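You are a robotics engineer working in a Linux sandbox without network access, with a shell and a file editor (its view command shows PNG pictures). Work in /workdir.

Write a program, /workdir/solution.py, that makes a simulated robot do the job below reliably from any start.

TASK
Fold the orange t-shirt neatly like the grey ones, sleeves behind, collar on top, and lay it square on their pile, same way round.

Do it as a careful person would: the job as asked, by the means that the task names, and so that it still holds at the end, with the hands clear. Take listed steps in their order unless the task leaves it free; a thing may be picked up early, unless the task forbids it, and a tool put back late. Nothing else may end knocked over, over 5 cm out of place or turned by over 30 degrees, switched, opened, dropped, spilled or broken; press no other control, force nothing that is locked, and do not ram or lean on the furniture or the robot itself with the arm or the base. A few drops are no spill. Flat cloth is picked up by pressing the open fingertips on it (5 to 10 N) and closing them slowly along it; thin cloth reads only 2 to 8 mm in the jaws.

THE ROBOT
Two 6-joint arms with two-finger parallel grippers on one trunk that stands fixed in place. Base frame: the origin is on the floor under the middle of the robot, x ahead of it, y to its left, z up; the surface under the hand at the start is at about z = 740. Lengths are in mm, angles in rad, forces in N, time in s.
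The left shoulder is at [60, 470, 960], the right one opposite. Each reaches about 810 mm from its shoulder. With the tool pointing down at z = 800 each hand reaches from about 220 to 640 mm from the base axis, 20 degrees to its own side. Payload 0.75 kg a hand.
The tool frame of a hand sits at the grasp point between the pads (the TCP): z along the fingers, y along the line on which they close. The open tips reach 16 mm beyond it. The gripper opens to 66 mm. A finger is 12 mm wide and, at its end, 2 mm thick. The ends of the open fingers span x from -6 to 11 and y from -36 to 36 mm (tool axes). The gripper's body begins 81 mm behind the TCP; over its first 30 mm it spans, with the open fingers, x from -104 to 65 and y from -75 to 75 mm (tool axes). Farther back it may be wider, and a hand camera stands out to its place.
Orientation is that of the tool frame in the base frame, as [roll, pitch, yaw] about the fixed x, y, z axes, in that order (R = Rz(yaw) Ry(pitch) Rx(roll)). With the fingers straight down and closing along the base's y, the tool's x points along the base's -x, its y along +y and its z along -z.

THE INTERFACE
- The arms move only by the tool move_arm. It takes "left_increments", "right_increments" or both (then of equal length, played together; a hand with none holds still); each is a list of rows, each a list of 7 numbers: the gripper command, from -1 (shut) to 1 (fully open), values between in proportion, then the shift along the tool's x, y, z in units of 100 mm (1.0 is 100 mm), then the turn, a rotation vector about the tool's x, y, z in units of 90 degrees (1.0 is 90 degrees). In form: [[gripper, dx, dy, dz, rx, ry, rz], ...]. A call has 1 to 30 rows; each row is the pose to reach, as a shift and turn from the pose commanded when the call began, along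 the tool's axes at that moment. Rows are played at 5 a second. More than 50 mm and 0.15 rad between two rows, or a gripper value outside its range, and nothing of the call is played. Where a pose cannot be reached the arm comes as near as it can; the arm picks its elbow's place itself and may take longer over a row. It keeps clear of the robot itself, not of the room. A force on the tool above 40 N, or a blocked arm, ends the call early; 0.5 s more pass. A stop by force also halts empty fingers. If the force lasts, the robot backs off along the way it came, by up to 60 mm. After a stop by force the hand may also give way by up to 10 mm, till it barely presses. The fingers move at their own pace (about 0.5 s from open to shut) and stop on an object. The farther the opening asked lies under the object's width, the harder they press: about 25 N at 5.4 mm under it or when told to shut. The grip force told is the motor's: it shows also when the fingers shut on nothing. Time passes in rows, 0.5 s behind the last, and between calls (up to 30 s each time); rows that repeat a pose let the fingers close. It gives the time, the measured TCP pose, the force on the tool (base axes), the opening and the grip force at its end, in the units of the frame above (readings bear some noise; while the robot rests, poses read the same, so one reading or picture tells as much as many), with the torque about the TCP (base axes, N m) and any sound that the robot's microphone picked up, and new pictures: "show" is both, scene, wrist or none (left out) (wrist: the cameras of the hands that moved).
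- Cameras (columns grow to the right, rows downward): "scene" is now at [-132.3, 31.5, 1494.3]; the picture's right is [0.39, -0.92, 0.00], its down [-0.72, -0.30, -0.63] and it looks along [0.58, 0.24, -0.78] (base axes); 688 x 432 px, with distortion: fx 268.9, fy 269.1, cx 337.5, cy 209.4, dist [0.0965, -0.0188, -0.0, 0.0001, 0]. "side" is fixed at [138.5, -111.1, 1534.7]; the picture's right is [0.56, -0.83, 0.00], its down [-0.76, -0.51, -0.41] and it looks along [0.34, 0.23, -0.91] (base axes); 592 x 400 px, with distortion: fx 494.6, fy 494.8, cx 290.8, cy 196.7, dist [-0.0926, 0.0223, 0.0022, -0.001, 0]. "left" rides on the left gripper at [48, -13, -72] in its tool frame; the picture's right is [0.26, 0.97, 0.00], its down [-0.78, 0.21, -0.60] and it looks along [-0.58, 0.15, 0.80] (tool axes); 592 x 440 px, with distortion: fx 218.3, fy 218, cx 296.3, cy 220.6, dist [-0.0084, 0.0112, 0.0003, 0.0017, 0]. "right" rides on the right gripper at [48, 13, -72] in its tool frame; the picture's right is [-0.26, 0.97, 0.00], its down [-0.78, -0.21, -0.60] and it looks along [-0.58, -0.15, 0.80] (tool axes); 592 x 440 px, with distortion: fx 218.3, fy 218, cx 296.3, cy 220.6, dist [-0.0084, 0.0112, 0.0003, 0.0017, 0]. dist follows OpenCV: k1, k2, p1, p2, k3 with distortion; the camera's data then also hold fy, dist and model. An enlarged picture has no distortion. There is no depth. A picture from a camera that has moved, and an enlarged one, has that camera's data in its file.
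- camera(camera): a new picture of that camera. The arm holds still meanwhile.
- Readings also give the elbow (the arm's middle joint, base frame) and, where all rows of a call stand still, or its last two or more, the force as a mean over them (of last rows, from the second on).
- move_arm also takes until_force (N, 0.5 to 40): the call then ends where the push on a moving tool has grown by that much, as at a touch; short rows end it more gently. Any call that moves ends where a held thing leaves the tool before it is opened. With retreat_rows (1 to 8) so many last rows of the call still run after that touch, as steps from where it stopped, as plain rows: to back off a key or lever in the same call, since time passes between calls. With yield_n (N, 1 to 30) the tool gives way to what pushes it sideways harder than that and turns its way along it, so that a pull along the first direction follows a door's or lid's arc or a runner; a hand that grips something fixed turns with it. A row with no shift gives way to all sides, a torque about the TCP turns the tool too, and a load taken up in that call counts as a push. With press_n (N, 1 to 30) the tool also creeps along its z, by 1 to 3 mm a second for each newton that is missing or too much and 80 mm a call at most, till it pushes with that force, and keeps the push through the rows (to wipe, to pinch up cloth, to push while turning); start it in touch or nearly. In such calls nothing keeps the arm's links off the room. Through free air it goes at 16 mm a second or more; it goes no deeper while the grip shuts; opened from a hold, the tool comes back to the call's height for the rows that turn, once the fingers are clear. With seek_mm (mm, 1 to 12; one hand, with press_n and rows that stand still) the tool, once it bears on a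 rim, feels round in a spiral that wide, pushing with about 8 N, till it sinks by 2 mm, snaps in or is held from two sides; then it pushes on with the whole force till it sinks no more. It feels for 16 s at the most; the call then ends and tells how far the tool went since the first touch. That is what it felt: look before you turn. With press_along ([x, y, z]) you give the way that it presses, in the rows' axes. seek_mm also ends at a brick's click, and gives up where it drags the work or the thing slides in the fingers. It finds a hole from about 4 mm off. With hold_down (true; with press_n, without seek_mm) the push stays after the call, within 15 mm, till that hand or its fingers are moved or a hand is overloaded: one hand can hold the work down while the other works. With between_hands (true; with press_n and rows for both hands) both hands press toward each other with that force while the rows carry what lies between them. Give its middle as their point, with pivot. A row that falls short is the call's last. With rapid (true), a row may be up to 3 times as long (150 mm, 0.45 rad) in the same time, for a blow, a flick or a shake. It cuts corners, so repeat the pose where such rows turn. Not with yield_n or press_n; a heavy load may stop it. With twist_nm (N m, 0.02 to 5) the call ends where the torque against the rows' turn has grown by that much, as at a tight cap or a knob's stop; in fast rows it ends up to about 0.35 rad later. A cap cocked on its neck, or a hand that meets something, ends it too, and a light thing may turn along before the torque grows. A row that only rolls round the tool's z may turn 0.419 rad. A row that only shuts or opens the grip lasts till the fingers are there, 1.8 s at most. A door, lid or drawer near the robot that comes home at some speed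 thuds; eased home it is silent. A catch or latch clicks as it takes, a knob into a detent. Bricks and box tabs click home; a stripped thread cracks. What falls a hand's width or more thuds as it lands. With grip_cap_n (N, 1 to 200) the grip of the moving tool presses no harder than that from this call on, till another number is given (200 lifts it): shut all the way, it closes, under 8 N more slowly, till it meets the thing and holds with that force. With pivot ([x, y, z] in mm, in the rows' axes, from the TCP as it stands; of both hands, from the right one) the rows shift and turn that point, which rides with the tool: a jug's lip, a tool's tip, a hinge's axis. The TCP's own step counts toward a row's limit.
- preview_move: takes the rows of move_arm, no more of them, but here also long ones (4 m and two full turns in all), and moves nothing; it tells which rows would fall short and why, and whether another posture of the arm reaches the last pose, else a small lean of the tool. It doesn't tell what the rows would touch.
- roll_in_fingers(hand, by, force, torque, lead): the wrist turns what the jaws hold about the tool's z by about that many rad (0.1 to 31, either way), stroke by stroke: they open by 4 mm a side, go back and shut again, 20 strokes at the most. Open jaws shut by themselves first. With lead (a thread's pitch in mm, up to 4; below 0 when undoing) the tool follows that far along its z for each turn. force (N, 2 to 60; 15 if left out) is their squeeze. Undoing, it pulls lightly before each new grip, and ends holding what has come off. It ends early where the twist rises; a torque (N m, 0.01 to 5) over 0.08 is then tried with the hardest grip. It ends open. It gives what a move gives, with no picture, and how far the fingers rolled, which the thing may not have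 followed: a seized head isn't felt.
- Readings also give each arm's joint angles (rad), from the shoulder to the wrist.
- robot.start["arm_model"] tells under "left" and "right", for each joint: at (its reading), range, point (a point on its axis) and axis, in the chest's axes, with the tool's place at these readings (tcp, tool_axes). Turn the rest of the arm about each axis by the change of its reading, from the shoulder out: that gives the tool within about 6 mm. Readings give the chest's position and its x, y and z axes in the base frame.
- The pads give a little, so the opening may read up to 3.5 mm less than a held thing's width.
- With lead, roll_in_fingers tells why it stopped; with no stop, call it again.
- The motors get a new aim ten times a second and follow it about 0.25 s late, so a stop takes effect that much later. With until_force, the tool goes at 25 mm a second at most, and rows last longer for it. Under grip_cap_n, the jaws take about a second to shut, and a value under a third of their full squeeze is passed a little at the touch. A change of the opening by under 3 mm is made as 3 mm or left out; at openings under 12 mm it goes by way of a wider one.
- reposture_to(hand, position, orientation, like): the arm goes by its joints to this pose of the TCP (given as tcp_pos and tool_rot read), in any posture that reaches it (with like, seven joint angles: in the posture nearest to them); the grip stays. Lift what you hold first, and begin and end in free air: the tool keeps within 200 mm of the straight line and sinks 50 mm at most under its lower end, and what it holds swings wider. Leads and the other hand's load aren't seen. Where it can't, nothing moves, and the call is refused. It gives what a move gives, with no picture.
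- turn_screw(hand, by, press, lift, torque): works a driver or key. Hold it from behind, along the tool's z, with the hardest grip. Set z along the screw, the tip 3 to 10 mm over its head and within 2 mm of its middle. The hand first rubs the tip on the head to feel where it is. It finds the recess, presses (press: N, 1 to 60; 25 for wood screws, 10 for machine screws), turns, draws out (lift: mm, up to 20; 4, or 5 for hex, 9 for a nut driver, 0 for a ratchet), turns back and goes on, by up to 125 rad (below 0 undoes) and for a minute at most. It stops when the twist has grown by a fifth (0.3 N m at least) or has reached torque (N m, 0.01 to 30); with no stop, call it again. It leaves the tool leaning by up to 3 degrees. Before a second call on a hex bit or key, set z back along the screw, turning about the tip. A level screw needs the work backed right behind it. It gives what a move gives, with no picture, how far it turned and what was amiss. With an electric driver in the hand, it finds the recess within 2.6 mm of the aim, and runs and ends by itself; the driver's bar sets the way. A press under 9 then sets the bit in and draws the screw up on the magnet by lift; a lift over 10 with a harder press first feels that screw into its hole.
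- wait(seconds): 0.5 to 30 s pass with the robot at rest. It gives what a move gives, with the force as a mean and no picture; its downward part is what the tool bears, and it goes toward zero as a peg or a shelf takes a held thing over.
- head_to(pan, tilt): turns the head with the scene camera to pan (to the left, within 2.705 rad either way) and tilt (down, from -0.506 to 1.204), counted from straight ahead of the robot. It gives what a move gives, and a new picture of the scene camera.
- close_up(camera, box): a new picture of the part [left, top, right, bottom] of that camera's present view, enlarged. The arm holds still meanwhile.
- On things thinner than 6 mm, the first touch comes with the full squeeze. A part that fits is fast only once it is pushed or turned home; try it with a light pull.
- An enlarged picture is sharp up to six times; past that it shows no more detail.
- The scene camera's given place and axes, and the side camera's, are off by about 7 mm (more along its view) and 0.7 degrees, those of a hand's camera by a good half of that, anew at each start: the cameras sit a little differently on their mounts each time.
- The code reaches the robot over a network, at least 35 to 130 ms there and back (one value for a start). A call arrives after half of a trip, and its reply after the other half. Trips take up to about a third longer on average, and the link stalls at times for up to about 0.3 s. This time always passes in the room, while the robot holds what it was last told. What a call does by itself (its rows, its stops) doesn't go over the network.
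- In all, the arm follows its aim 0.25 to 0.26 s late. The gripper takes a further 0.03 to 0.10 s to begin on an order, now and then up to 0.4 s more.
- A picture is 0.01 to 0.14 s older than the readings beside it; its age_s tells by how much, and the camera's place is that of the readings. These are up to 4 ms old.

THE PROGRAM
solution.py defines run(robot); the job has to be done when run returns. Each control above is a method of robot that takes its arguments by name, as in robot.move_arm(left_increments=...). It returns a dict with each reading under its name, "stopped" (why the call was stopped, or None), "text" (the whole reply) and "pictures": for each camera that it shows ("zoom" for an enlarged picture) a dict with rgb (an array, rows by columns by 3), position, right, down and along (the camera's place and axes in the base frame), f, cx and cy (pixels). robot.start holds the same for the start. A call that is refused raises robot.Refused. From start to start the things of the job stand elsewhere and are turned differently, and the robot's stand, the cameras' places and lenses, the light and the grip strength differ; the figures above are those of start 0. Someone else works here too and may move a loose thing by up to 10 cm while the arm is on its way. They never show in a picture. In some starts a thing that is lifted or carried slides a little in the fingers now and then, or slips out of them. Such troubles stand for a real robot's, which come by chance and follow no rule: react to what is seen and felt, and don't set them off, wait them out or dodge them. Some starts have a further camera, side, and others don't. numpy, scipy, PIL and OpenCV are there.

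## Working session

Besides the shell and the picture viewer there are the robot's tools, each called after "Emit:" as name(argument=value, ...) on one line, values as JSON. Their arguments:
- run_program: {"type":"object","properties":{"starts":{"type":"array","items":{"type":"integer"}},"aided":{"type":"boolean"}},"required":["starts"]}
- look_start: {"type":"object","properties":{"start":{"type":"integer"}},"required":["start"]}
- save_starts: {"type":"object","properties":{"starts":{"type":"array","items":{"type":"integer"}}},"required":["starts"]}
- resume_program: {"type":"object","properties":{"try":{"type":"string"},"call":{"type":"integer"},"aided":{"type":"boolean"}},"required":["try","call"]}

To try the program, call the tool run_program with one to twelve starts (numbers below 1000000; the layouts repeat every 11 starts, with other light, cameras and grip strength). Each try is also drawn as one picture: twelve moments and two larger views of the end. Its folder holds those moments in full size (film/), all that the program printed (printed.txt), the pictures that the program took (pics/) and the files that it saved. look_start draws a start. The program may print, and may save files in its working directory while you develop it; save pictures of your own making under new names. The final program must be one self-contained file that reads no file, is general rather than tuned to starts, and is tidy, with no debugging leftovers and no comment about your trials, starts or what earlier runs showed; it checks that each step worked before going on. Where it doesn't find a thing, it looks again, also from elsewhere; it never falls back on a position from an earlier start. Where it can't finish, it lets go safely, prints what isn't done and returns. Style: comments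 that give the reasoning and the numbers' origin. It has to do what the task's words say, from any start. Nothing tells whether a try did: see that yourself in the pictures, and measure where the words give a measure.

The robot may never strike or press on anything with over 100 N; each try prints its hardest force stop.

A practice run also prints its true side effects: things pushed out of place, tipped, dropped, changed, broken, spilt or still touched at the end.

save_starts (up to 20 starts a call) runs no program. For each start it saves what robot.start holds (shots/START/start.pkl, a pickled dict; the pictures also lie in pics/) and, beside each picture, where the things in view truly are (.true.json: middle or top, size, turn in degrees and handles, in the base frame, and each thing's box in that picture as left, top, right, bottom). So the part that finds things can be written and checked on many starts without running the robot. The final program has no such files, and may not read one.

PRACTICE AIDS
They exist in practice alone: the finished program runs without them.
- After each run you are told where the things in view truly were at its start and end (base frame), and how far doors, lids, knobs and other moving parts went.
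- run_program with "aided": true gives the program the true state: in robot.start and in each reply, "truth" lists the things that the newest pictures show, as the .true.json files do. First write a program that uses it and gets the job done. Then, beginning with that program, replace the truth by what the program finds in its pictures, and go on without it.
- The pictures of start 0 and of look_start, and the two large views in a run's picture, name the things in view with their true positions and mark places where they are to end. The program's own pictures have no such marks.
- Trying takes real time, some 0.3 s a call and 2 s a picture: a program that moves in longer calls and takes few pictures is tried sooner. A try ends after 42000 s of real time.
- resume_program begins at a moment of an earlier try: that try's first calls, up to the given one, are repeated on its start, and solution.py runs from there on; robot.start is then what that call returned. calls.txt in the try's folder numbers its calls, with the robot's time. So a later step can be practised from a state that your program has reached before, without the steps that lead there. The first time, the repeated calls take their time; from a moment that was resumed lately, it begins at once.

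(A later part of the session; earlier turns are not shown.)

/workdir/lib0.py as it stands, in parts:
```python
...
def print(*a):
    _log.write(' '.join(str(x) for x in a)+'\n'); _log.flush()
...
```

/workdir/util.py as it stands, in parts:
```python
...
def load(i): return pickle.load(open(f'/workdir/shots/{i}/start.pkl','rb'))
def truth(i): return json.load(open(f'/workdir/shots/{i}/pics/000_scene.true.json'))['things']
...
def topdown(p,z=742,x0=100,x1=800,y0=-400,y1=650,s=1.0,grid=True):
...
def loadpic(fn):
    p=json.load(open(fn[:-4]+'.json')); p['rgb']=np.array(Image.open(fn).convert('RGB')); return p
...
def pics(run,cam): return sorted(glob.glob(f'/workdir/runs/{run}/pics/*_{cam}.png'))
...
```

```bash
cd /workdir; cat > t2.py <<'E'
from util import *
import re,ast
from scipy.spatial import cKDTree
np.set_printoptions(precision=1,suppress=True,linewidth=200)
HALF=[(0,166.5),(262,166.5),(248,210),(346,257),(407,138),(438,66),(452,54),(438,30),(433,0)]
def dense(poly,step=1.):
    poly=np.array(poly,float); o=[];n=[]
    for a,b in zip(poly,np.roll(poly,-1,0)):
        L=np.linalg.norm(b-a); k=max(1,int(L/step)); o.append(a+(b-a)*(np.arange(k)[:,None]+.5)/k); n.append(np.tile([(b-a)[1]/L,-(b-a)[0]/L],(k,1)))
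    return np.vstack(o),np.vstack(n)
POLY=HALF+[(u,-v) for u,v in HALF[-2::-1]]
M,N=dense(POLY); tree=cKDTree(M)
def contour(p,z=744):
    a=topdown(p,z=z,x0=150,x1=800,y0=-400,y1=400,grid=False).astype(np.float32)
    q=(a[...,0]-a[...,1])/np.maximum(a[...,0],30)
    m=(cv2.GaussianBlur(q,(0,0),1)>0.31).astype(np.uint8)
    c=max(cv2.findContours(m,cv2.RETR_EXTERNAL,cv2.CHAIN_APPROX_NONE)[0],key=len)[:,0]
    return np.stack([800-c[:,1],400-c[:,0]],1).astype(float)
def icp(C,o,th):
    su=sv=1.
    for it in range(30):
        R=np.array([[np.cos(th),-np.sin(th)],[np.sin(th),np.cos(th)]])
        L=((C-o)@R)/[su,sv]; d,i=tree.query(L); r=((L-M[i])*N[i]).sum(1); w=1/(1+(d/3)**2)
        J=np.stack([N[i,0],N[i,1],-L[:,1]*N[i,0]+L[:,0]*N[i,1],L[:,0]*N[i,0],L[:,1]*N[i,1]],1)
        x=np.linalg.lstsq(J*w[:,None]**.5,r*w**.5,rcond=None)[0]
        o=o+R@x[:2]; th+=x[2]; su*=1+x[3]; sv*=1+x[4]
    return o,th,su,sv,L
img=np.zeros((1000,1100,3),np.uint8)
for r in (10,21,32,43,4,9,1,2):
    T=[ast.literal_eval(l[6:]) for l in open(f'runs/005_start{r}/log.txt') if l.startswith('TRUTH')][1]
    c=np.array(T['own_corners'])[:,:2]; o=(c[0]+c[1])/2; d=(c[2]+c[3])/2-o; th=np.arctan2(d[1],d[0])
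    C=contour(loadpic(pics(f'005_start{r}','zoom')[0]))
    o2,th2,su,sv,L=icp(C,o,th)
    print(r,o2-o,round(np.degrees(th2-th),2),round(su,3),round(sv,3))
    img[(960-2*L[:,0]).astype(int),(550-2*L[:,1]).astype(int)]=(255,160,0)
cv2.polylines(img,[np.array([(550-2*v,960-2*u) for u,v in POLY],np.int32)],True,(0,255,255),1)
Image.fromarray(img).save('tmp/a.png')
E
python3 t2.py
```

```text
10 [-7.4 -5.3] -0.61 0.967 0.97
21 [-4.6  7.1] 0.3 0.996 0.982
32 [ 9.1 -2.9] -0.14 0.983 0.983
43 [-4.   0.1] -0.46 0.978 0.974
4 [-11.4   7.6] 0.24 0.972 0.982
9 [3.7 3.8] 0.55 1.002 0.998
1 [-9.7 -3.3] 0.34 0.987 0.993
2 [-11.9  11.2] 0.33 0.979 0.989
```

View /workdir/tmp/a.png

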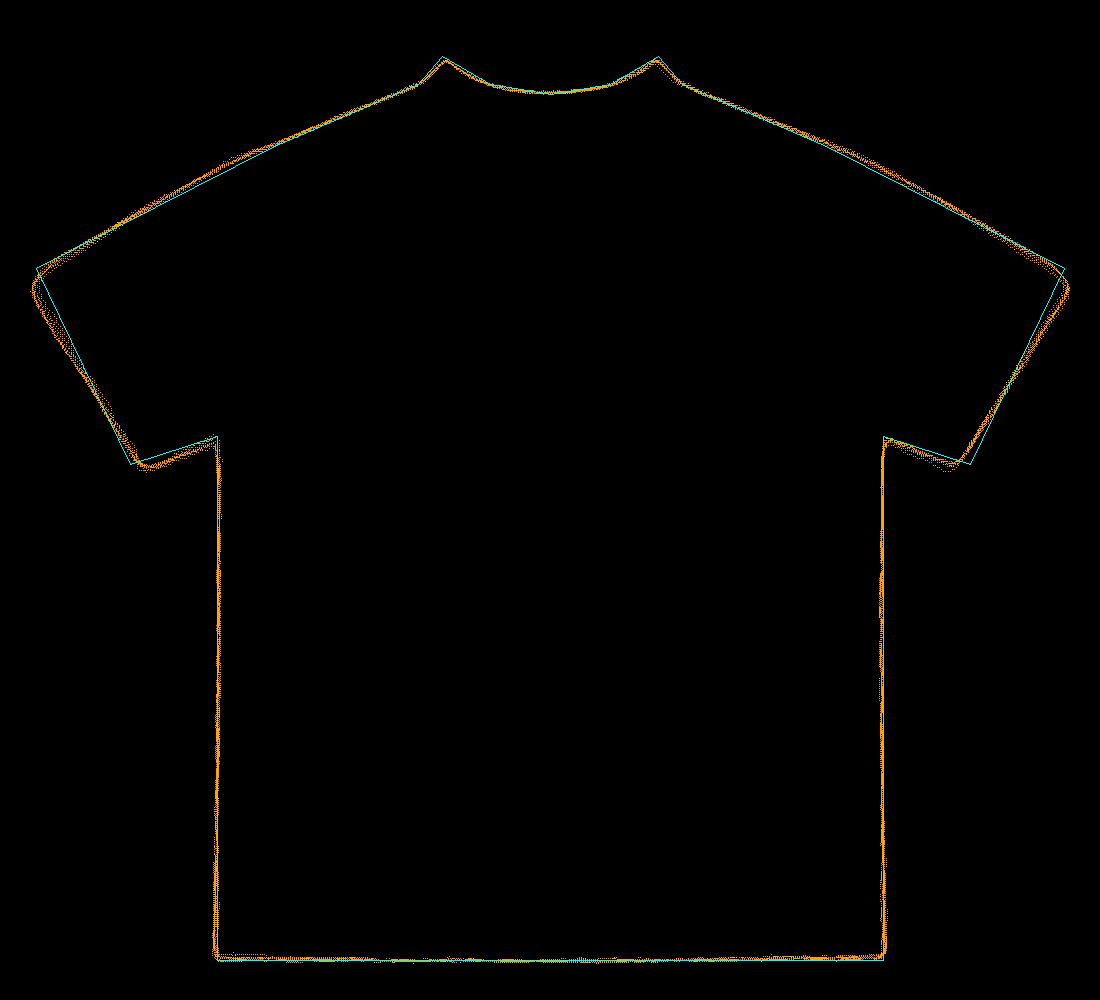

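```bash
cd /workdir; ls; ls runs; cat lib0.py
```

```text
exp.py
lib0.py
pics
runs
shots
solution.py
start0
t1.py
t2.py
tmp
util.py
002_start0
004_start10
004_start21
004_start32
004_start43
005_start1
005_start10
005_start2
005_start21
005_start32
005_start4
005_start43
005_start9
006_start10
import time, json, pickle
import numpy as np, cv2
from scipy.spatial.transform import Rotation as Rot, Slerp
from PIL import Image
np.set_printoptions(precision=1, suppress=True, linewidth=200)
SH={'left':np.array([60.,470,960]),'right':np.array([60.,-470,960])}
SGN={'left':1,'right':-1}
DOWN=Rot.from_euler('xyz',[np.pi,0,np.pi])
ZT=741.
def unit(a): a=np.radians(a); return np.array([np.cos(a),np.sin(a),0.])
def ori(yaw=0.,tilt=0.,toward=None):
    """yaw: heading of the tool's -x (deg); tilt: tips swing toward the heading 'toward'"""
    if toward is None: toward=yaw
    return Rot.from_rotvec(unit(toward-90)*np.radians(tilt))*Rot.from_euler('z',yaw,degrees=True)*DOWN
def radial(h,p): d=np.asarray(p)[:2]-SH[h][:2]; return np.degrees(np.arctan2(d[1],d[0]))
def stretch(h,tip,R): return np.linalg.norm(tip-R.apply([0,0,216.])-SH[h])
def need(h,tip,yaw,toward=None,lim=592,t0=0):
    for t in np.arange(t0,70,1.):
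        if stretch(h,np.asarray(tip,float),ori(yaw,t,toward))<=lim: return t
    print('OUT OF REACH',h,tip); return 60.
TIP=np.array([2.5,0,16.])
class Bot:
    """poses are those of the fingertips' middle"""
    def __init__(s,robot):
        s.r=robot; s.last=robot.start; s.cmd={}; s.g={}
        for h in SH:
            s.cmd[h]=s.meas(h); s.g[h]=1. if s.last[h+'_width']>60 else (-1. if s.last[h+'_width']<12 else s.last[h+'_width']/33-1)
        s.t0=time.time()
    def meas(s,h):
        R=Rot.from_euler('xyz',s.last[h+'_tool_rot'])
        return np.array(s.last[h+'_tcp_pos'],float)+R.apply(TIP),R
    def sync(s,h,k=1.):
        p,R=s.meas(h); c,C=s.cmd[h]
        s.cmd[h]=(c+k*(p-c),Rot.from_rotvec(k*(R*C.inv()).as_rotvec())*C)
    def rep(s,tag,hs):
        L=s.last
        for h in hs:
            p,R=s.meas(h); c,C=s.cmd[h]
            print(f"{tag:8s} t={L['t']:.1f} rt={time.time()-s.t0:.0f} {h[0]} p={p} e={p-c} er={np.degrees((R*C.inv()).as_rotvec())} F={L.get(h+'_mean force') or L[h+'_wrist_force']} w={L[h+'_width']} ff={L[h+'_finger_force']}"+(f" st={L['stopped']}" if L['stopped'] else ''))
    def play(s,rows,tag='',**kw):
        n=max(len(v) for v in rows.values())
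        for h,v in rows.items():
            m=max(stretch(h,p,R) for p,R,g in v)
            if m>603: print('STRETCH',tag,h,m)
        for a in range(0,n,30):
            args={}
            for h,v in rows.items():
                v=(v+[v[-1]]*n)[:n][a:a+30]
                p0,R0=s.cmd[h]; q0=p0-R0.apply(TIP)
                args[h+'_increments']=[[float(np.clip(g,-1,1))]+[float(x) for x in R0.inv().apply(p-R.apply(TIP)-q0)/100]+[float(x) for x in (R0.inv()*R).as_rotvec()/(np.pi/2)] for p,R,g in v]
                s.cmd[h]=v[-1][:2]; s.g[h]=v[-1][2]
            k=dict(kw)
            if a+30<n: k.pop('show',None)
            s.last=s.r.move_arm(**args,**k)
            s.rep(tag,rows)
            if s.last['stopped']: break
        return s.last
    def line(s,h,p=None,R=None,g=None,n=None,step=40,frm=None):
        p0,R0,g0=frm or (*s.cmd[h],s.g[h])
        p=p0 if p is None else np.array(p,float); R=R0 if R is None else R; g=g0 if g is None else g
        rv=(R*R0.inv()).as_rotvec()
        m=max(1,int(np.ceil(np.linalg.norm(p-p0)/step)),int(np.ceil(np.linalg.norm(rv)/0.14)))
        n=max(n or 1,m)
        return [(p0+(p-p0)*k/n,Rot.from_rotvec(rv*k/n)*R0,g0+(g-g0)*k/n) for k in range(1,n+1)]
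    def path(s,h,ways,step=40):
        """ways: (p,R,g[,n])"""
        rows=[]
        for w in ways: rows+=s.line(h,*w,step=step,frm=rows[-1] if rows else None)
        return rows
    def paths(s,tag,step=40,kw={},**hs):
        rows={h:[] for h in hs}
        for i in range(len(next(iter(hs.values())))):
            f={h:rows[h][-1] if rows[h] else None for h in hs}
            n=max(len(s.line(h,*hs[h][i],step=step,frm=f[h])) for h in hs)
            for h in hs: rows[h]+=s.line(h,*(tuple(hs[h][i])+(None,)*3)[:3],n=n,step=step,frm=f[h])
        return s.play(rows,tag,**kw)
    def go(s,tag='go',step=40,kw={},**hs):
        return s.paths(tag,step,kw,**{h:[v] for h,v in hs.items()})
    def snap(s,*cams):
        out=[]
        for c in cams:
            try: out.append(s.r.camera(camera=c))
            except s.r.Refused as e: print('refused',e)
        return out
    def truth(s):
        for r in (s.last,):
            for t in r.get('truth',[]):
                if 'orange' in t['name']: print('TRUTH',{k:v for k,v in t.items() if k not in('name','box')}); return t
def G(w): return w/33.-1
def Z(z): return np.array([0,0,z*1.])
def frame(t):
    c=np.array(t['own_corners'],float); o=(c[0]+c[1])/2; o[2]=ZT
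    v=c[1]-c[0]; v[2]=0; v/=np.linalg.norm(v); u=np.array([v[1],-v[0],0])
    return (lambda a,b,z=0: o+u*a+v*b+Z(z)), np.degrees(np.arctan2(u[1],u[0]))
_log=open('log.txt','w')
def print(*a):
    _log.write(' '.join(str(x) for x in a)+'\n'); _log.flush()
def fz(b,h): return (b.last.get(h+'_mean force') or b.last[h+'_wrist_force'])[2]
def low(R,w):
    """how far the lowest corner of the fingertips lies under their middle"""
    return max(-R.apply([x,y,0])[2] for x in(-8.5,8.5) for y in(-w/2,w/2))
def land(b,spec,force=8,show='wrist'):
    """spec: hand -> (point on table, R, opening)"""
    b.paths('above',**{h:[(P+Z(70),R,G(w)),(P+Z(18+low(R,w)),R,None,3)] for h,(P,R,w) in spec.items()})
    for h in spec: b.sync(h,0.6)
    T={h:P+Z(low(R,w)-4) for h,(P,R,w) in spec.items()}
    b.paths('press',**{h:[(T[h]+Z(7),spec[h][1],None,1),(T[h],None,None,2),(None,None,None,2)] for h in spec})
    for i in range(3):
        d={h:np.clip((force-fz(b,h))/1.8,-4,4) for h in spec if abs(force-fz(b,h))>2.5}
        if not d: break
        b.paths('trim',**{h:[(b.cmd[h][0]-Z(d[h]),None,None,1),(None,None,None,2)] for h in d})
    if show:
        for h in spec: b.snap(h)
def close(b,shift,show='wrist'):
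    b.paths('close',kw=dict(show=show),**{h:[(b.cmd[h][0]+s*0.8,None,G(13),4),(b.cmd[h][0]+s,None,-1,1),(b.cmd[h][0]+s+Z(3),None,-1,2)] for h,s in shift.items()})
def fit(pts,model):
    pts=np.array(pts,float)[:,:2]; model=np.array(model,float)
    a=pts-pts.mean(0); m=model-model.mean(0)
    th=np.arctan2((m[:,0]*a[:,1]-m[:,1]*a[:,0]).sum(),(m*a).sum())
    u=np.array([np.cos(th),np.sin(th),0]); v=np.array([-u[1],u[0],0])
    o=np.append(pts.mean(0),ZT)-u*model.mean(0)[0]-v*model.mean(0)[1]
    return pose(o[0],o[1],np.degrees(th))
def pose(x,y,th):
    u=unit(th); v=unit(th+90); o=np.array([x,y,ZT])
    return (lambda a,b,z=0: o+u*a+v*b+Z(z)),th
OWN=[(0,-166.5),(0,166.5),(346.5,252),(346.5,-252)]
PARK={'left':([330,420,1000],ori(0),1),'right':([330,-420,1000],ori(0),1)}
def look(b,hs=SH):
    b.paths('park',step=48,kw=dict(show='scene'),**{h:[PARK[h]] for h in hs})
    t=b.truth()
    for h in hs: b.sync(h,0.6)
    f=b.r.start['pictures']['scene']['f']/284
    b.r.close_up(camera='scene',box=[int(344-140*f),int(216-125*f),int(344+140*f),int(216+52*f)])
    return t
```

```bash
cd /workdir; cat util.py; cat t2.py; echo ------; diff lib0.py runs/005_start10/solution.py | head -200
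```

```text
import pickle, json, numpy as np, cv2
from PIL import Image
def load(i): return pickle.load(open(f'/workdir/shots/{i}/start.pkl','rb'))
def truth(i): return json.load(open(f'/workdir/shots/{i}/pics/000_scene.true.json'))['things']
def mont(ims,cols,fn,w=None):
    if w: ims=[cv2.resize(a,(w,int(a.shape[0]*w/a.shape[1])),interpolation=cv2.INTER_AREA if w<a.shape[1] else cv2.INTER_CUBIC) for a in ims]
    H=max(a.shape[0] for a in ims); W=max(a.shape[1] for a in ims)
    rows=(len(ims)+cols-1)//cols
    o=np.zeros((H*rows,W*cols,3),np.uint8)
    for k,a in enumerate(ims):
        o[k//cols*H:k//cols*H+a.shape[0],k%cols*W:k%cols*W+a.shape[1]]=a
    Image.fromarray(o).save(fn)
def project(p,P):
    P=np.asarray(P,float); d=P-np.asarray(p['position'])
    z=d@np.asarray(p['along']); x=d@np.asarray(p['right'])/z; y=d@np.asarray(p['down'])/z
    if p.get('dist') is not None:
        k1,k2,p1,p2,k3=p['dist']; r2=x*x+y*y; k=1+k1*r2+k2*r2*r2+k3*r2**3
        x,y=x*k+2*p1*x*y+p2*(r2+2*x*x), y*k+p1*(r2+2*y*y)+2*p2*x*y
    return np.stack([p['f']*x+p['cx'],p.get('fy',p['f'])*y+p['cy']],-1),z
def topdown(p,z=742,x0=100,x1=800,y0=-400,y1=650,s=1.0,grid=True):
    xs=np.arange(x1,x0,-1/s); ys=np.arange(y1,y0,-1/s)
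    X,Y=np.meshgrid(xs,ys,indexing='ij')
    uv,d=project(p,np.stack([X,Y,np.full_like(X,z)],-1))
    uv[d<=0]=-10
    o=cv2.remap(p['rgb'],uv[...,0].astype(np.float32),uv[...,1].astype(np.float32),cv2.INTER_CUBIC)
    if grid:
        for x in range(int(np.ceil(x0/100))*100,int(x1),100):
            r=int((x1-x)*s); o[min(r,o.shape[0]-1),::4]=(0,255,255); cv2.putText(o,str(x),(2,r-2),0,0.4,(0,0,255),1)
        for y in range(int(np.ceil(y0/100))*100,int(y1),100):
            c=int((y1-y)*s); o[::4,min(c,o.shape[1]-1)]=(0,255,255); cv2.putText(o,str(y),(c+2,12),0,0.4,(0,0,255),1)
    return o
def loadpic(fn):
    p=json.load(open(fn[:-4]+'.json')); p['rgb']=np.array(Image.open(fn).convert('RGB')); return p
import glob
def pics(run,cam): return sorted(glob.glob(f'/workdir/runs/{run}/pics/*_{cam}.png'))
def lab(a,t):
    a=np.ascontiguousarray(a); cv2.putText(a,t,(4,a.shape[0]-6),0,0.6,(255,255,255),3); cv2.putText(a,t,(4,a.shape[0]-6),0,0.6,(0,0,160),1); return a
from util import *
import re,ast
from scipy.spatial import cKDTree
np.set_printoptions(precision=1,suppress=True,linewidth=200)
HALF=[(0,166.5),(262,166.5),(248,210),(346,257),(407,138),(438,66),(452,54),(438,30),(433,0)]
def dense(poly,step=1.):
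    poly=np.array(poly,float); o=[];n=[]
    for a,b in zip(poly,np.roll(poly,-1,0)):
        L=np.linalg.norm(b-a); k=max(1,int(L/step)); o.append(a+(b-a)*(np.arange(k)[:,None]+.5)/k); n.append(np.tile([(b-a)[1]/L,-(b-a)[0]/L],(k,1)))
    return np.vstack(o),np.vstack(n)
POLY=HALF+[(u,-v) for u,v in HALF[-2::-1]]
M,N=dense(POLY); tree=cKDTree(M)
def contour(p,z=744):
    a=topdown(p,z=z,x0=150,x1=800,y0=-400,y1=400,grid=False).astype(np.float32)
    q=(a[...,0]-a[...,1])/np.maximum(a[...,0],30)
    m=(cv2.GaussianBlur(q,(0,0),1)>0.31).astype(np.uint8)
    c=max(cv2.findContours(m,cv2.RETR_EXTERNAL,cv2.CHAIN_APPROX_NONE)[0],key=len)[:,0]
    return np.stack([800-c[:,1],400-c[:,0]],1).astype(float)
def icp(C,o,th):
    su=sv=1.
    for it in range(30):
        R=np.array([[np.cos(th),-np.sin(th)],[np.sin(th),np.cos(th)]])
        L=((C-o)@R)/[su,sv]; d,i=tree.query(L); r=((L-M[i])*N[i]).sum(1); w=1/(1+(d/3)**2)
        J=np.stack([N[i,0],N[i,1],-L[:,1]*N[i,0]+L[:,0]*N[i,1],L[:,0]*N[i,0],L[:,1]*N[i,1]],1)
        x=np.linalg.lstsq(J*w[:,None]**.5,r*w**.5,rcond=None)[0]
        o=o+R@x[:2]; th+=x[2]; su*=1+x[3]; sv*=1+x[4]
    return o,th,su,sv,L
img=np.zeros((1000,1100,3),np.uint8)
for r in (10,21,32,43,4,9,1,2):
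    T=[ast.literal_eval(l[6:]) for l in open(f'runs/005_start{r}/log.txt') if l.startswith('TRUTH')][1]
    c=np.array(T['own_corners'])[:,:2]; o=(c[0]+c[1])/2; d=(c[2]+c[3])/2-o; th=np.arctan2(d[1],d[0])
    C=contour(loadpic(pics(f'005_start{r}','zoom')[0]))
    o2,th2,su,sv,L=icp(C,o,th)
    print(r,o2-o,round(np.degrees(th2-th),2),round(su,3),round(sv,3))
    img[(960-2*L[:,0]).astype(int),(550-2*L[:,1]).astype(int)]=(255,160,0)
cv2.polylines(img,[np.array([(550-2*v,960-2*u) for u,v in POLY],np.int32)],True,(0,255,255),1)
Image.fromarray(img).save('tmp/a.png')
------
134a135,206
> def slide(b,W,th,W2,th2):
>     spec={}; end={}
>     for h,s in SGN.items():
>         P=W(350,s*120); Q=W2(350,s*120); yaw=radial(h,P)
>         t=max(need(h,P,yaw),need(h,Q,yaw+th2-th))
>         spec[h]=(P,ori(yaw,t),66); end[h]=(Q-P,ori(yaw+th2-th,t))
>     land(b,spec,force=6,show=None)
>     b.paths('slide',step=10,**{h:[(b.cmd[h][0]+d,R,None)] for h,(d,R) in end.items()})
>     b.snap('side')
>     b.paths('up',**{h:[(b.cmd[h][0]+Z(25),None,None,2),(b.cmd[h][0]+Z(90)-unit(radial(h,b.cmd[h][0]))*40,None,None)] for h in end})
> def side(b,W,th,W2,s,V):
>     hb='left' if s>0 else 'right'; ha='right' if s>0 else 'left'
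>     dp=V['deep']; w=V['w']; E=92
>     mA=np.array([0,166.5])+dp*np.array([.72,-.69]); mB=np.array([346,256])+dp*np.array([-.33,-.94])
>     M={ha:mA,hb:mB}; yaw={ha:th+s*50,hb:th-s*19}
>     out={ha:unit(yaw[ha]+s*90),hb:unit(yaw[hb]+s*90)}
>     spec={}
>     for h in M:
>         P=W(M[h][0],s*M[h][1])+out[h]*(w/2+1)
>         t=need(h,P,yaw[h]); print(h,'tilt',t)
>         spec[h]=(P,ori(yaw[h],t),w)
>     land(b,spec,force=V.get('force',8))
>     close(b,{h:-out[h]*(w/2-2)*V.get('keep',1) for h in M})
>     yaw={h:yaw[h]-th for h in M}
>     def o(h,p,t0=0):
>         tw=radial(h,p) if h==hb else s*70
>         return ori(yaw[h],need(h,p,yaw[h],tw,t0=t0),tw)
>     tA=need(ha,W2(mA[0],s*mA[1]),yaw[ha],s*70)
>     b.paths('lift',**{h:[(W(M[h][0],s*M[h][1],12),None,None,2)] for h in M})
>     for h in M: b.sync(h,0.5)
>     b.paths('drag',step=16,**{h:[(W2(M[h][0],s*M[h][1],12),o(h,W2(M[h][0],s*M[h][1],12)),None)] for h in M})
>     b.snap('side')
>     N=12; ways={h:[] for h in M}; zend=V['zend']
>     tB=need(hb,W2(mB[0],s*(2*E+6-mB[1]-V['sweep']),zend),yaw[hb],radial(hb,W2(mB[0],s*(2*E+6-mB[1]))))
>     print('tB',tB)
>     for k in range(1,N+1):
>         a=np.pi*k/N
>         for h in M:
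>             v0=M[h][1]; v1=2*E+6-v0; L=(v0-v1)/2
>             p=W2(M[h][0],s*(v0+(v1-v0)*(1-np.cos(a))/2),12+(zend-12)*k/N+V['H']*L*np.sin(a))
>             ways[h].append((p,o(h,p,tA+(V['tA']-tA)*k/N if h==ha else tB*min(1,k/(N-2))),None))
>     b.paths('arc1',step=35,**{h:v[:7] for h,v in ways.items()}); b.snap('side')
>     b.paths('arc2',step=35,kw=dict(show='wrist'),**{h:v[7:] for h,v in ways.items()}); b.snap('side')
>     ways={}
>     for h in M:
>         p,R=b.cmd[h]; e=p+unit(-s*90)*V['sweep']+Z(1); ax=R.apply([0,0,-1.])
>         ways[h]=[(p+Z(1),R,G(22),2),(e,R,None,2),(e+Z(30)+ax*20,R,None,2),(e+Z(90)+ax*90,R,None)]
>     b.paths('rel',**ways)
> VARS={284.1:dict(deep=25,w=40,H=0.8,zend=12,sweep=0,tA=40),
>       291.2:dict(deep=25,w=40,H=0.8,zend=12,sweep=20,tA=45),
>       292.5:dict(deep=18,w=32,H=0.6,zend=16,sweep=0,tA=40),
>       276.4:dict(deep=33,w=46,H=0.9,zend=12,sweep=20,tA=20),
>       311.3:dict(deep=25,w=40,H=0.8,zend=12,sweep=12,tA=40,keep=0.5),
>       345.6:dict(deep=25,w=40,H=0.8,zend=22,sweep=12,tA=40),
>       273.0:dict(deep=25,w=40,H=0.8,zend=12,sweep=12,tA=40,force=12),
>       277.0:dict(deep=20,w=40,H=0.7,zend=12,sweep=12,tA=40)}
> def run(robot):
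>     b=Bot(robot)
>     V=VARS[robot.start['pictures']['scene']['f']]; print(V)
>     W,th=fit(b.truth()['own_corners'],OWN)
>     robot.head_to(pan=0.1,tilt=0.95)
>     X=250
>     o=W(0,0)
>     if abs(o[0]-X)>12 or abs(th)>3:
>         slide(b,W,th,*pose(X,o[1],0))
>     t=look(b); W,th=fit(t['own_corners'],OWN)
>     first=-1 if W(0,0)[1]>0 else 1
>     for s in (first,-first):
>         ix=[1,2] if s>0 else [0,3]
>         W,th=fit([t['own_corners'][i] for i in ix],[OWN[i] for i in ix])
>         side(b,W,th,pose(X,s*max(35,s*W(0,0)[1]+10),0)[0],s,V)
>         t=look(b)
```

View /workdir/runs/005_start10/film.png

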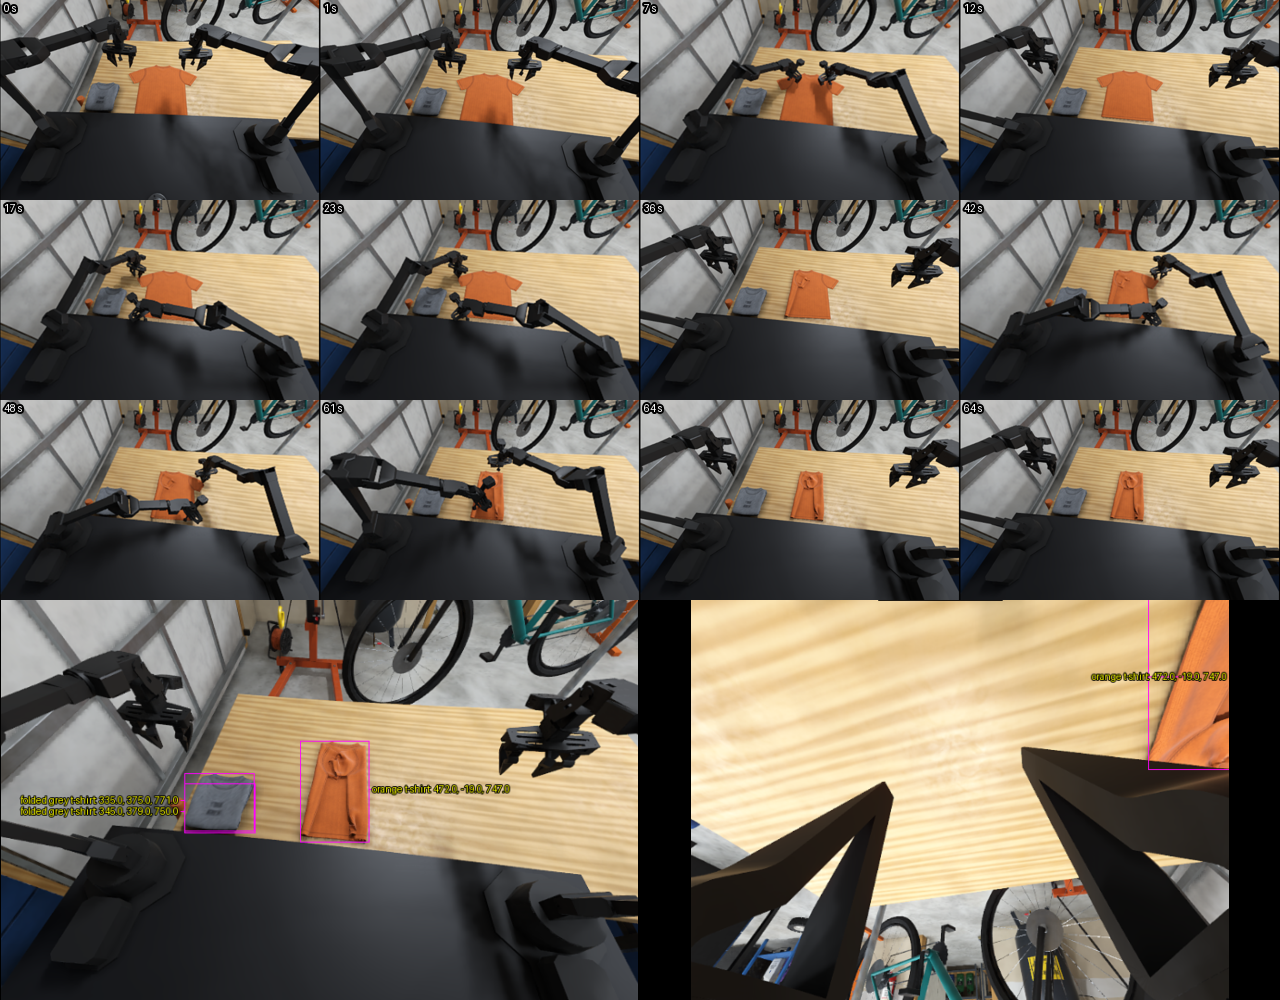

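```bash
cd /workdir; cat runs/005_start10/log.txt | cut -c1-220 | head -90; ls runs/005_start10/pics | grep png | tr '\n' ' '; ls runs/005_start10/film
```

```text
{'deep': 25, 'w': 40, 'H': 0.8, 'zend': 12, 'sweep': 0, 'tA': 40}
TRUTH {'centre': [440.0, -12.0, 742.0], 'corners': [[212.0, 159.0, 742.0], [205.0, -174.0, 742.0], [550.0, -267.0, 743.0], [560.0, 238.0, 743.0]], 'top_z': 748.0, 'own_corners': [[205.0, -174.0, 742.0], [212.0, 159.0, 74
above    t=3.9 rt=8 l p=[562.1 103.  767.1] e=[ 1.2 -2.4  5.9] er=[-0.3 -0.3  0.1] F=[1.1, -0.9, 1.4] w=65.9 ff=0.0
above    t=3.9 rt=8 r p=[ 557.4 -132.9  767.1] e=[1.4 1.7 6.1] er=[ 0.2 -0.2 -0.4] F=[-0.4, 0.1, 2.1] w=65.9 ff=0.1
press    t=5.5 rt=26 l p=[562.1 102.9 746.4] e=[ 1.2 -2.5  7.2] er=[-0.4 -0.5  0.1] F=[-5.03, 3.85, 7.9] w=65.9 ff=0.2
press    t=5.5 rt=26 r p=[ 557.3 -132.1  742.4] e=[1.2 2.4 3.4] er=[ 0.4 -0.1  0.2] F=[-0.5, -0.24, 3.45] w=65.9 ff=0.1
trim     t=6.6 rt=52 r p=[ 557.3 -132.2  742.2] e=[1.2 2.3 4.7] er=[ 0.4 -0.1  0.1] F=[-2.94, -2.18, 5.47] w=65.9 ff=0.1
slide    t=8.2 rt=93 l p=[596.3 101.6 746.5] e=[ -3.7 -10.9   7.3] er=[-0.5 -0.4 -0.7] F=[-10.8, 5.6, 8.2] w=65.9 ff=0.1
slide    t=8.2 rt=93 r p=[ 598.1 -120.4  742.3] e=[-1.9  7.1  4.8] er=[0.6 0.  0.4] F=[-11.2, -6.7, 6.8] w=65.9 ff=0.1
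up       t=9.6 rt=114 l p=[564.6 134.9 811.9] e=[ -2.    0.3 -17.3] er=[ 0.7  1.4 -0.1] F=[10.2, -6.3, -1.5] w=65.9 ff=0.1
up       t=9.6 rt=114 r p=[ 563.8 -148.5  811.1] e=[ -2.4   0.5 -16.4] er=[-0.5  1.5  0.1] F=[10.4, 7.1, -2.0] w=65.9 ff=0.0
park     t=12.0 rt=120 l p=[333.4 418.5 997.2] e=[ 3.4 -1.5 -2.8] er=[-0.3  0.1 -0.2] F=[5.7, -0.3, 0.8] w=65.9 ff=0.1
park     t=12.0 rt=120 r p=[ 334.4 -419.3  996.1] e=[ 4.4  0.7 -3.9] er=[ 0.6  0.1 -0. ] F=[5.2, 0.1, 1.1] w=65.9 ff=0.0
TRUTH {'centre': [476.0, -10.0, 742.0], 'corners': [[245.0, 153.0, 742.0], [249.0, -180.0, 742.0], [592.0, -260.0, 742.0], [585.0, 242.0, 741.0]], 'top_z': 748.0, 'own_corners': [[249.0, -180.0, 742.0], [245.0, 153.0, 74
right tilt 16.0
left tilt 0.0
above    t=16.4 rt=129 r p=[246.5 144.4 761.7] e=[ 2.2 -4.2  0.4] er=[-0.6 -0.6  0. ] F=[1.1, 1.2, 1.5] w=40.0 ff=0.1
above    t=16.4 rt=129 l p=[585.1 245.8 762.1] e=[-0.6  2.7  3.1] er=[-0.1  0.1  0.3] F=[-2.6, 1.1, 1.8] w=40.0 ff=0.0
press    t=17.3 rt=135 r p=[246.8 144.  753.6] e=[ 2.4 -4.6 14.3] er=[-0.7 -0.4 -0.1] F=[-1.8, -9.4, 6.2] w=40.0 ff=0.0
press    t=17.3 rt=135 l p=[584.1 244.7 743.6] e=[-1.6  1.7  6.6] er=[0.  0.4 0.2] F=[-8.9, 4.5, 4.1] w=39.9 ff=0.2
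trim     t=18.5 rt=151 l p=[585.4 244.3 743.3] e=[-0.3  1.2  8.5] er=[-0.1  0.   0.1] F=[-2.78, 1.41, 3.71] w=40.0 ff=0.1
trim     t=19.7 rt=171 r p=[247.2 144.3 753.3] e=[ 2.9 -4.3 15.7] er=[-0.6 -0.4 -0.2] F=[-2.14, -11.9, 4.7] w=40.0 ff=0.0
trim     t=19.7 rt=171 l p=[585.4 244.3 743.1] e=[-0.3  1.2 10.7] er=[-0.1  0.   0.1] F=[-8.74, 4.16, 7.08] w=39.9 ff=0.0
trim     t=20.8 rt=192 r p=[247.2 144.4 753.2] e=[ 2.9 -4.2 17.5] er=[-0.6 -0.4 -0.2] F=[-2.13, -11.45, 4.46] w=40.0 ff=0.1
close    t=23.4 rt=246 r p=[254.9 133.4 743.4] e=[-3.4 -3.8  4.6] er=[-0.8  0.3 -1.1] F=[3.7, 14.7, -0.1] w=0.0 ff=21.9
close    t=23.4 rt=246 l p=[583.  231.3 742.7] e=[2.9 5.3 7.2] er=[-0.1 -0.3  0.1] F=[-1.4, 2.3, 4.3] w=1.0 ff=28.4
lift     t=24.4 rt=270 r p=[256.8 128.7 748.3] e=[-3.8 -6.6 -4.7] er=[-2.   0.1 -0. ] F=[2.9, 11.6, -4.4] w=0.0 ff=22.3
lift     t=24.4 rt=270 l p=[574.6 229.2 743.4] e=[-4.6  6.1 -9.6] er=[ 0.7  1.3 -0.2] F=[1.1, -0.5, -2.5] w=1.0 ff=28.5
drag     t=25.8 rt=298 r p=[265.6 182.1 767.6] e=[-2.4 -2.2 14.6] er=[-0.2 -0.2  0.1] F=[-3.3, -12.0, 2.7] w=0.0 ff=22.0
drag     t=25.8 rt=298 l p=[583.6 264.2 747.1] e=[-4.2 -3.3 -5.9] er=[0.3 0.9 0. ] F=[12.0, -5.4, -3.9] w=1.0 ff=27.5
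tB 34.0
arc1     t=28.2 rt=342 r p=[265.2 113.2 795.6] e=[-2.8 -2.8  0.6] er=[-1.   0.2  0.3] F=[2.5, 9.4, -4.4] w=0.0 ff=21.7
arc1     t=28.2 rt=342 l p=[584.6  93.8 867.9] e=[-3.1 -0.6  8.6] er=[ 0.3 -0.  -0.3] F=[-8.6, 6.0, 0.0] w=0.8 ff=28.1
arc2     t=30.1 rt=377 r p=[267.3  77.9 771.4] e=[-0.7  2.1 18.4] er=[ 0.4 -0.3  0.3] F=[1.3, 1.1, 1.5] w=0.0 ff=21.9
arc2     t=30.1 rt=377 l p=[588.4  -8.1 760.9] e=[ 0.6 -0.6  7.9] er=[ 0.6 -0.3  0.1] F=[-9.9, 8.6, 3.2] w=0.8 ff=28.3
rel      t=33.1 rt=425 r p=[245.5  21.3 920.9] e=[-2.7 -0.1  8. ] er=[-0.1 -0.1  0.5] F=[2.3, 6.6, -2.6] w=22.0 ff=0.1
rel      t=33.1 rt=425 l p=[551.6  25.4 911.3] e=[ 1.1 -0.8 -7.3] er=[0.7 0.1 0.2] F=[9.1, -7.8, -0.8] w=21.8 ff=0.0
park     t=35.7 rt=431 l p=[ 330.   415.4 1003.5] e=[-0.  -4.6  3.5] er=[-1. -1. -0.] F=[4.2, -0.8, 1.0] w=65.9 ff=0.0
park     t=35.7 rt=431 r p=[ 325.8 -420.  1007.3] e=[-4.2  0.   7.3] er=[ 1.5 -0.2  0.3] F=[-4.4, -1.4, -3.4] w=65.9 ff=0.0
TRUTH {'centre': [484.0, -6.0, 744.0], 'corners': [[263.0, -162.0, 742.0], [610.0, -228.0, 742.0], [672.0, 117.0, 746.0], [249.0, 131.0, 751.0]], 'top_z': 762.0, 'own_corners': [[263.0, -162.0, 742.0], [245.0, 108.0, 750
left tilt 21.0
right tilt 3.0
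above    t=40.2 rt=439 l p=[ 263.1 -153.5  759.7] e=[ 0.2  4.3 -2.3] er=[ 0.9 -0.3 -0.1] F=[-2.0, 6.2, 2.9] w=40.0 ff=0.1
above    t=40.2 rt=439 r p=[ 613.1 -230.1  766.8] e=[ 3.2 -1.3  7.3] er=[ 0.2  0.1 -0.4] F=[2.0, 1.4, 2.0] w=40.0 ff=0.0
press    t=41.8 rt=459 l p=[ 264.9 -155.9  745.6] e=[2.  1.9 5.5] er=[ 0.6 -0.5 -0.3] F=[-4.96, 17.33, 10.3] w=39.5 ff=0.1
press    t=41.8 rt=459 r p=[ 611.9 -229.4  742.7] e=[ 2.  -0.6  5.2] er=[ 0.1  0.1 -0.1] F=[-4.49, -2.35, 4.86] w=39.9 ff=0.1
trim     t=43.0 rt=482 r p=[ 612.8 -229.   742.7] e=[ 2.9 -0.2  7. ] er=[ 0.2 -0.3 -0.1] F=[-2.82, -1.73, 6.09] w=39.9 ff=0.0
close    t=45.1 rt=529 l p=[ 272.6 -152.1  746.2] e=[-3.5 -6.6  3.2] er=[-0.8 -1.  -0.7] F=[1.7, -11.1, 5.0] w=2.9 ff=3.8
close    t=45.1 rt=529 r p=[ 607.2 -217.   742.2] e=[ 4.1 -4.9  3.5] er=[ 0.1 -0.2 -0.2] F=[-11.8, -5.9, 4.4] w=2.7 ff=7.1
lift     t=46.1 rt=549 l p=[ 273.7 -145.3  746.1] e=[-4.5 -1.8 -6.9] er=[ 0.1 -0.8 -0.6] F=[3.3, -12.8, 1.4] w=2.9 ff=2.8
lift     t=46.1 rt=549 r p=[ 599.7 -212.9  743. ] e=[ -2.4  -3.5 -10. ] er=[-0.5  1.1  0.1] F=[-3.7, -1.6, -0.1] w=2.7 ff=6.6
drag     t=48.0 rt=587 l p=[ 270.3 -179.8  753.3] e=[2.3 4.5 0.3] er=[ 1.  -0.   0.5] F=[-1.4, 5.8, 2.4] w=2.0 ff=28.2
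drag     t=48.0 rt=587 r p=[ 584.  -265.4  743.5] e=[-3.7  2.1 -9.5] er=[-0.3  1.2  0.3] F=[13.4, 5.3, -3.1] w=2.7 ff=7.6
tB 34.0
arc1     t=50.4 rt=627 l p=[ 267.9 -110.5  781.2] e=[ -0.1   5.5 -13.7] er=[2.  0.7 0.4] F=[3.4, -8.7, -3.8] w=2.0 ff=28.1
arc1     t=50.4 rt=627 r p=[583.6 -95.2 863.2] e=[-4.2 -0.8  3.9] er=[-0.2  0.3  0.3] F=[-8.1, -6.9, 0.1] w=2.4 ff=5.8
arc2     t=52.5 rt=659 l p=[269.4 -75.2 758. ] e=[1.4 0.5 5. ] er=[ 0.1 -0.1 -0.1] F=[-0.2, -1.7, 2.0] w=2.0 ff=28.3
arc2     t=52.5 rt=659 r p=[587.3   6.3 755.6] e=[-0.4 -1.2  2.6] er=[-0.5  0.1  0.2] F=[-9.4, -8.7, 2.9] w=2.2 ff=6.0
rel      t=61.0 rt=783 l p=[249.3 -22.  907.4] e=[ 1.  -0.6 -5.5] er=[0.8 0.3 0.2] F=[2.2, -6.2, -2.5] w=21.8 ff=0.0
rel      t=61.0 rt=783 r p=[549.  -26.  906.2] e=[ -1.4   0.2 -12.4] er=[-0.7  0.6  0.1] F=[8.7, 8.3, -1.0] w=22.3 ff=0.1
park     t=63.6 rt=790 l p=[ 327.   421.  1000.2] e=[-3.   1.   0.2] er=[-0.7  0.4  0.5] F=[-3.6, 0.3, -2.0] w=65.8 ff=0.0
park     t=63.6 rt=790 r p=[ 332.4 -418.2  999. ] e=[ 2.4  1.8 -1. ] er=[ 1.  -0.6  0.2] F=[5.2, 0.7, 1.2] w=65.9 ff=0.2
TRUTH {'centre': [472.0, -19.0, 747.0], 'corners': [[245.0, -111.0, 742.0], [671.0, -110.0, 743.0], [667.0, 63.0, 745.0], [243.0, 94.0, 750.0]], 'top_z': 769.0, 'own_corners': [[258.0, -79.0, 759.0], [238.0, 69.0, 752.0]
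000_left.png 000_right.png 000_scene.png 000_side.png 001_scene.png 007_side.png 009_scene.png 010_zoom.png 017_right.png 018_left.png 019_left.png 019_right.png 023_side.png 025_side.png 026_left.png 026_right.png 028_side.png 030_scene.png 031_zoom.png 036_left.png 037_right.png 038_left.png 038_right.png 042_side.png 044_side.png 045_left.png 045_right.png 046_side.png 049_scene.png 050_zoom.png 00_0s.png
01_1s.png
02_7s.png
03_12s.png
04_17s.png
05_23s.png
06_36s.png
07_42s.png
08_48s.png
09_61s.png
10_64s.png
11_64s.png
```

```bash
cd /workdir; python3 -c "
from util import *
s=load(10)
for j in s['arm_model']['left']['joints'] if 'joints' in s['arm_model']['left'] else s['arm_model']['left']: print(j)
for t in truth(10): print(t)
"; grep TRUTH runs/005_start10/log.txt | tail -1
```

```text
at
range
point
axis
slides
tcp
tool_axes
{'name': 'orange t-shirt', 'centre': [440.0, -12.0, 742.0], 'corners': [[212.0, 159.0, 742.0], [205.0, -174.0, 742.0], [550.0, -267.0, 743.0], [560.0, 238.0, 743.0]], 'top_z': 748.0, 'own_corners': [[205.0, -174.0, 742.0], [212.0, 159.0, 742.0], [560.0, 238.0, 743.0], [550.0, -267.0, 743.0]], 'lies_open': 1.0, 'neck': [643.0, -16.0, 742.0], 'box': [277, 140, 425, 249]}
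{'name': 'folded grey t-shirt', 'centre': [335.0, 375.0, 771.0], 'size': [189.0, 229.0, 21.0], 'yaw': -89.0, 'tilt': 0, 'foot_top_z': [761.0, 782.0], 'box': [182, 177, 257, 239]}
{'name': 'folded grey t-shirt', 'centre': [345.0, 379.0, 750.0], 'size': [189.0, 229.0, 21.0], 'yaw': -91.0, 'tilt': 0, 'foot_top_z': [738.0, 762.0], 'box': [185, 186, 258, 242]}
TRUTH {'centre': [472.0, -19.0, 747.0], 'corners': [[245.0, -111.0, 742.0], [671.0, -110.0, 743.0], [667.0, 63.0, 745.0], [243.0, 94.0, 750.0]], 'top_z': 769.0, 'own_corners': [[258.0, -79.0, 759.0], [238.0, 69.0, 752.0], [572.0, -57.0, 752.0], [576.0, 12.0, 758.0]], 'lies_open': 0.57, 'neck': [674.0, -29.0, 742.0]}
```

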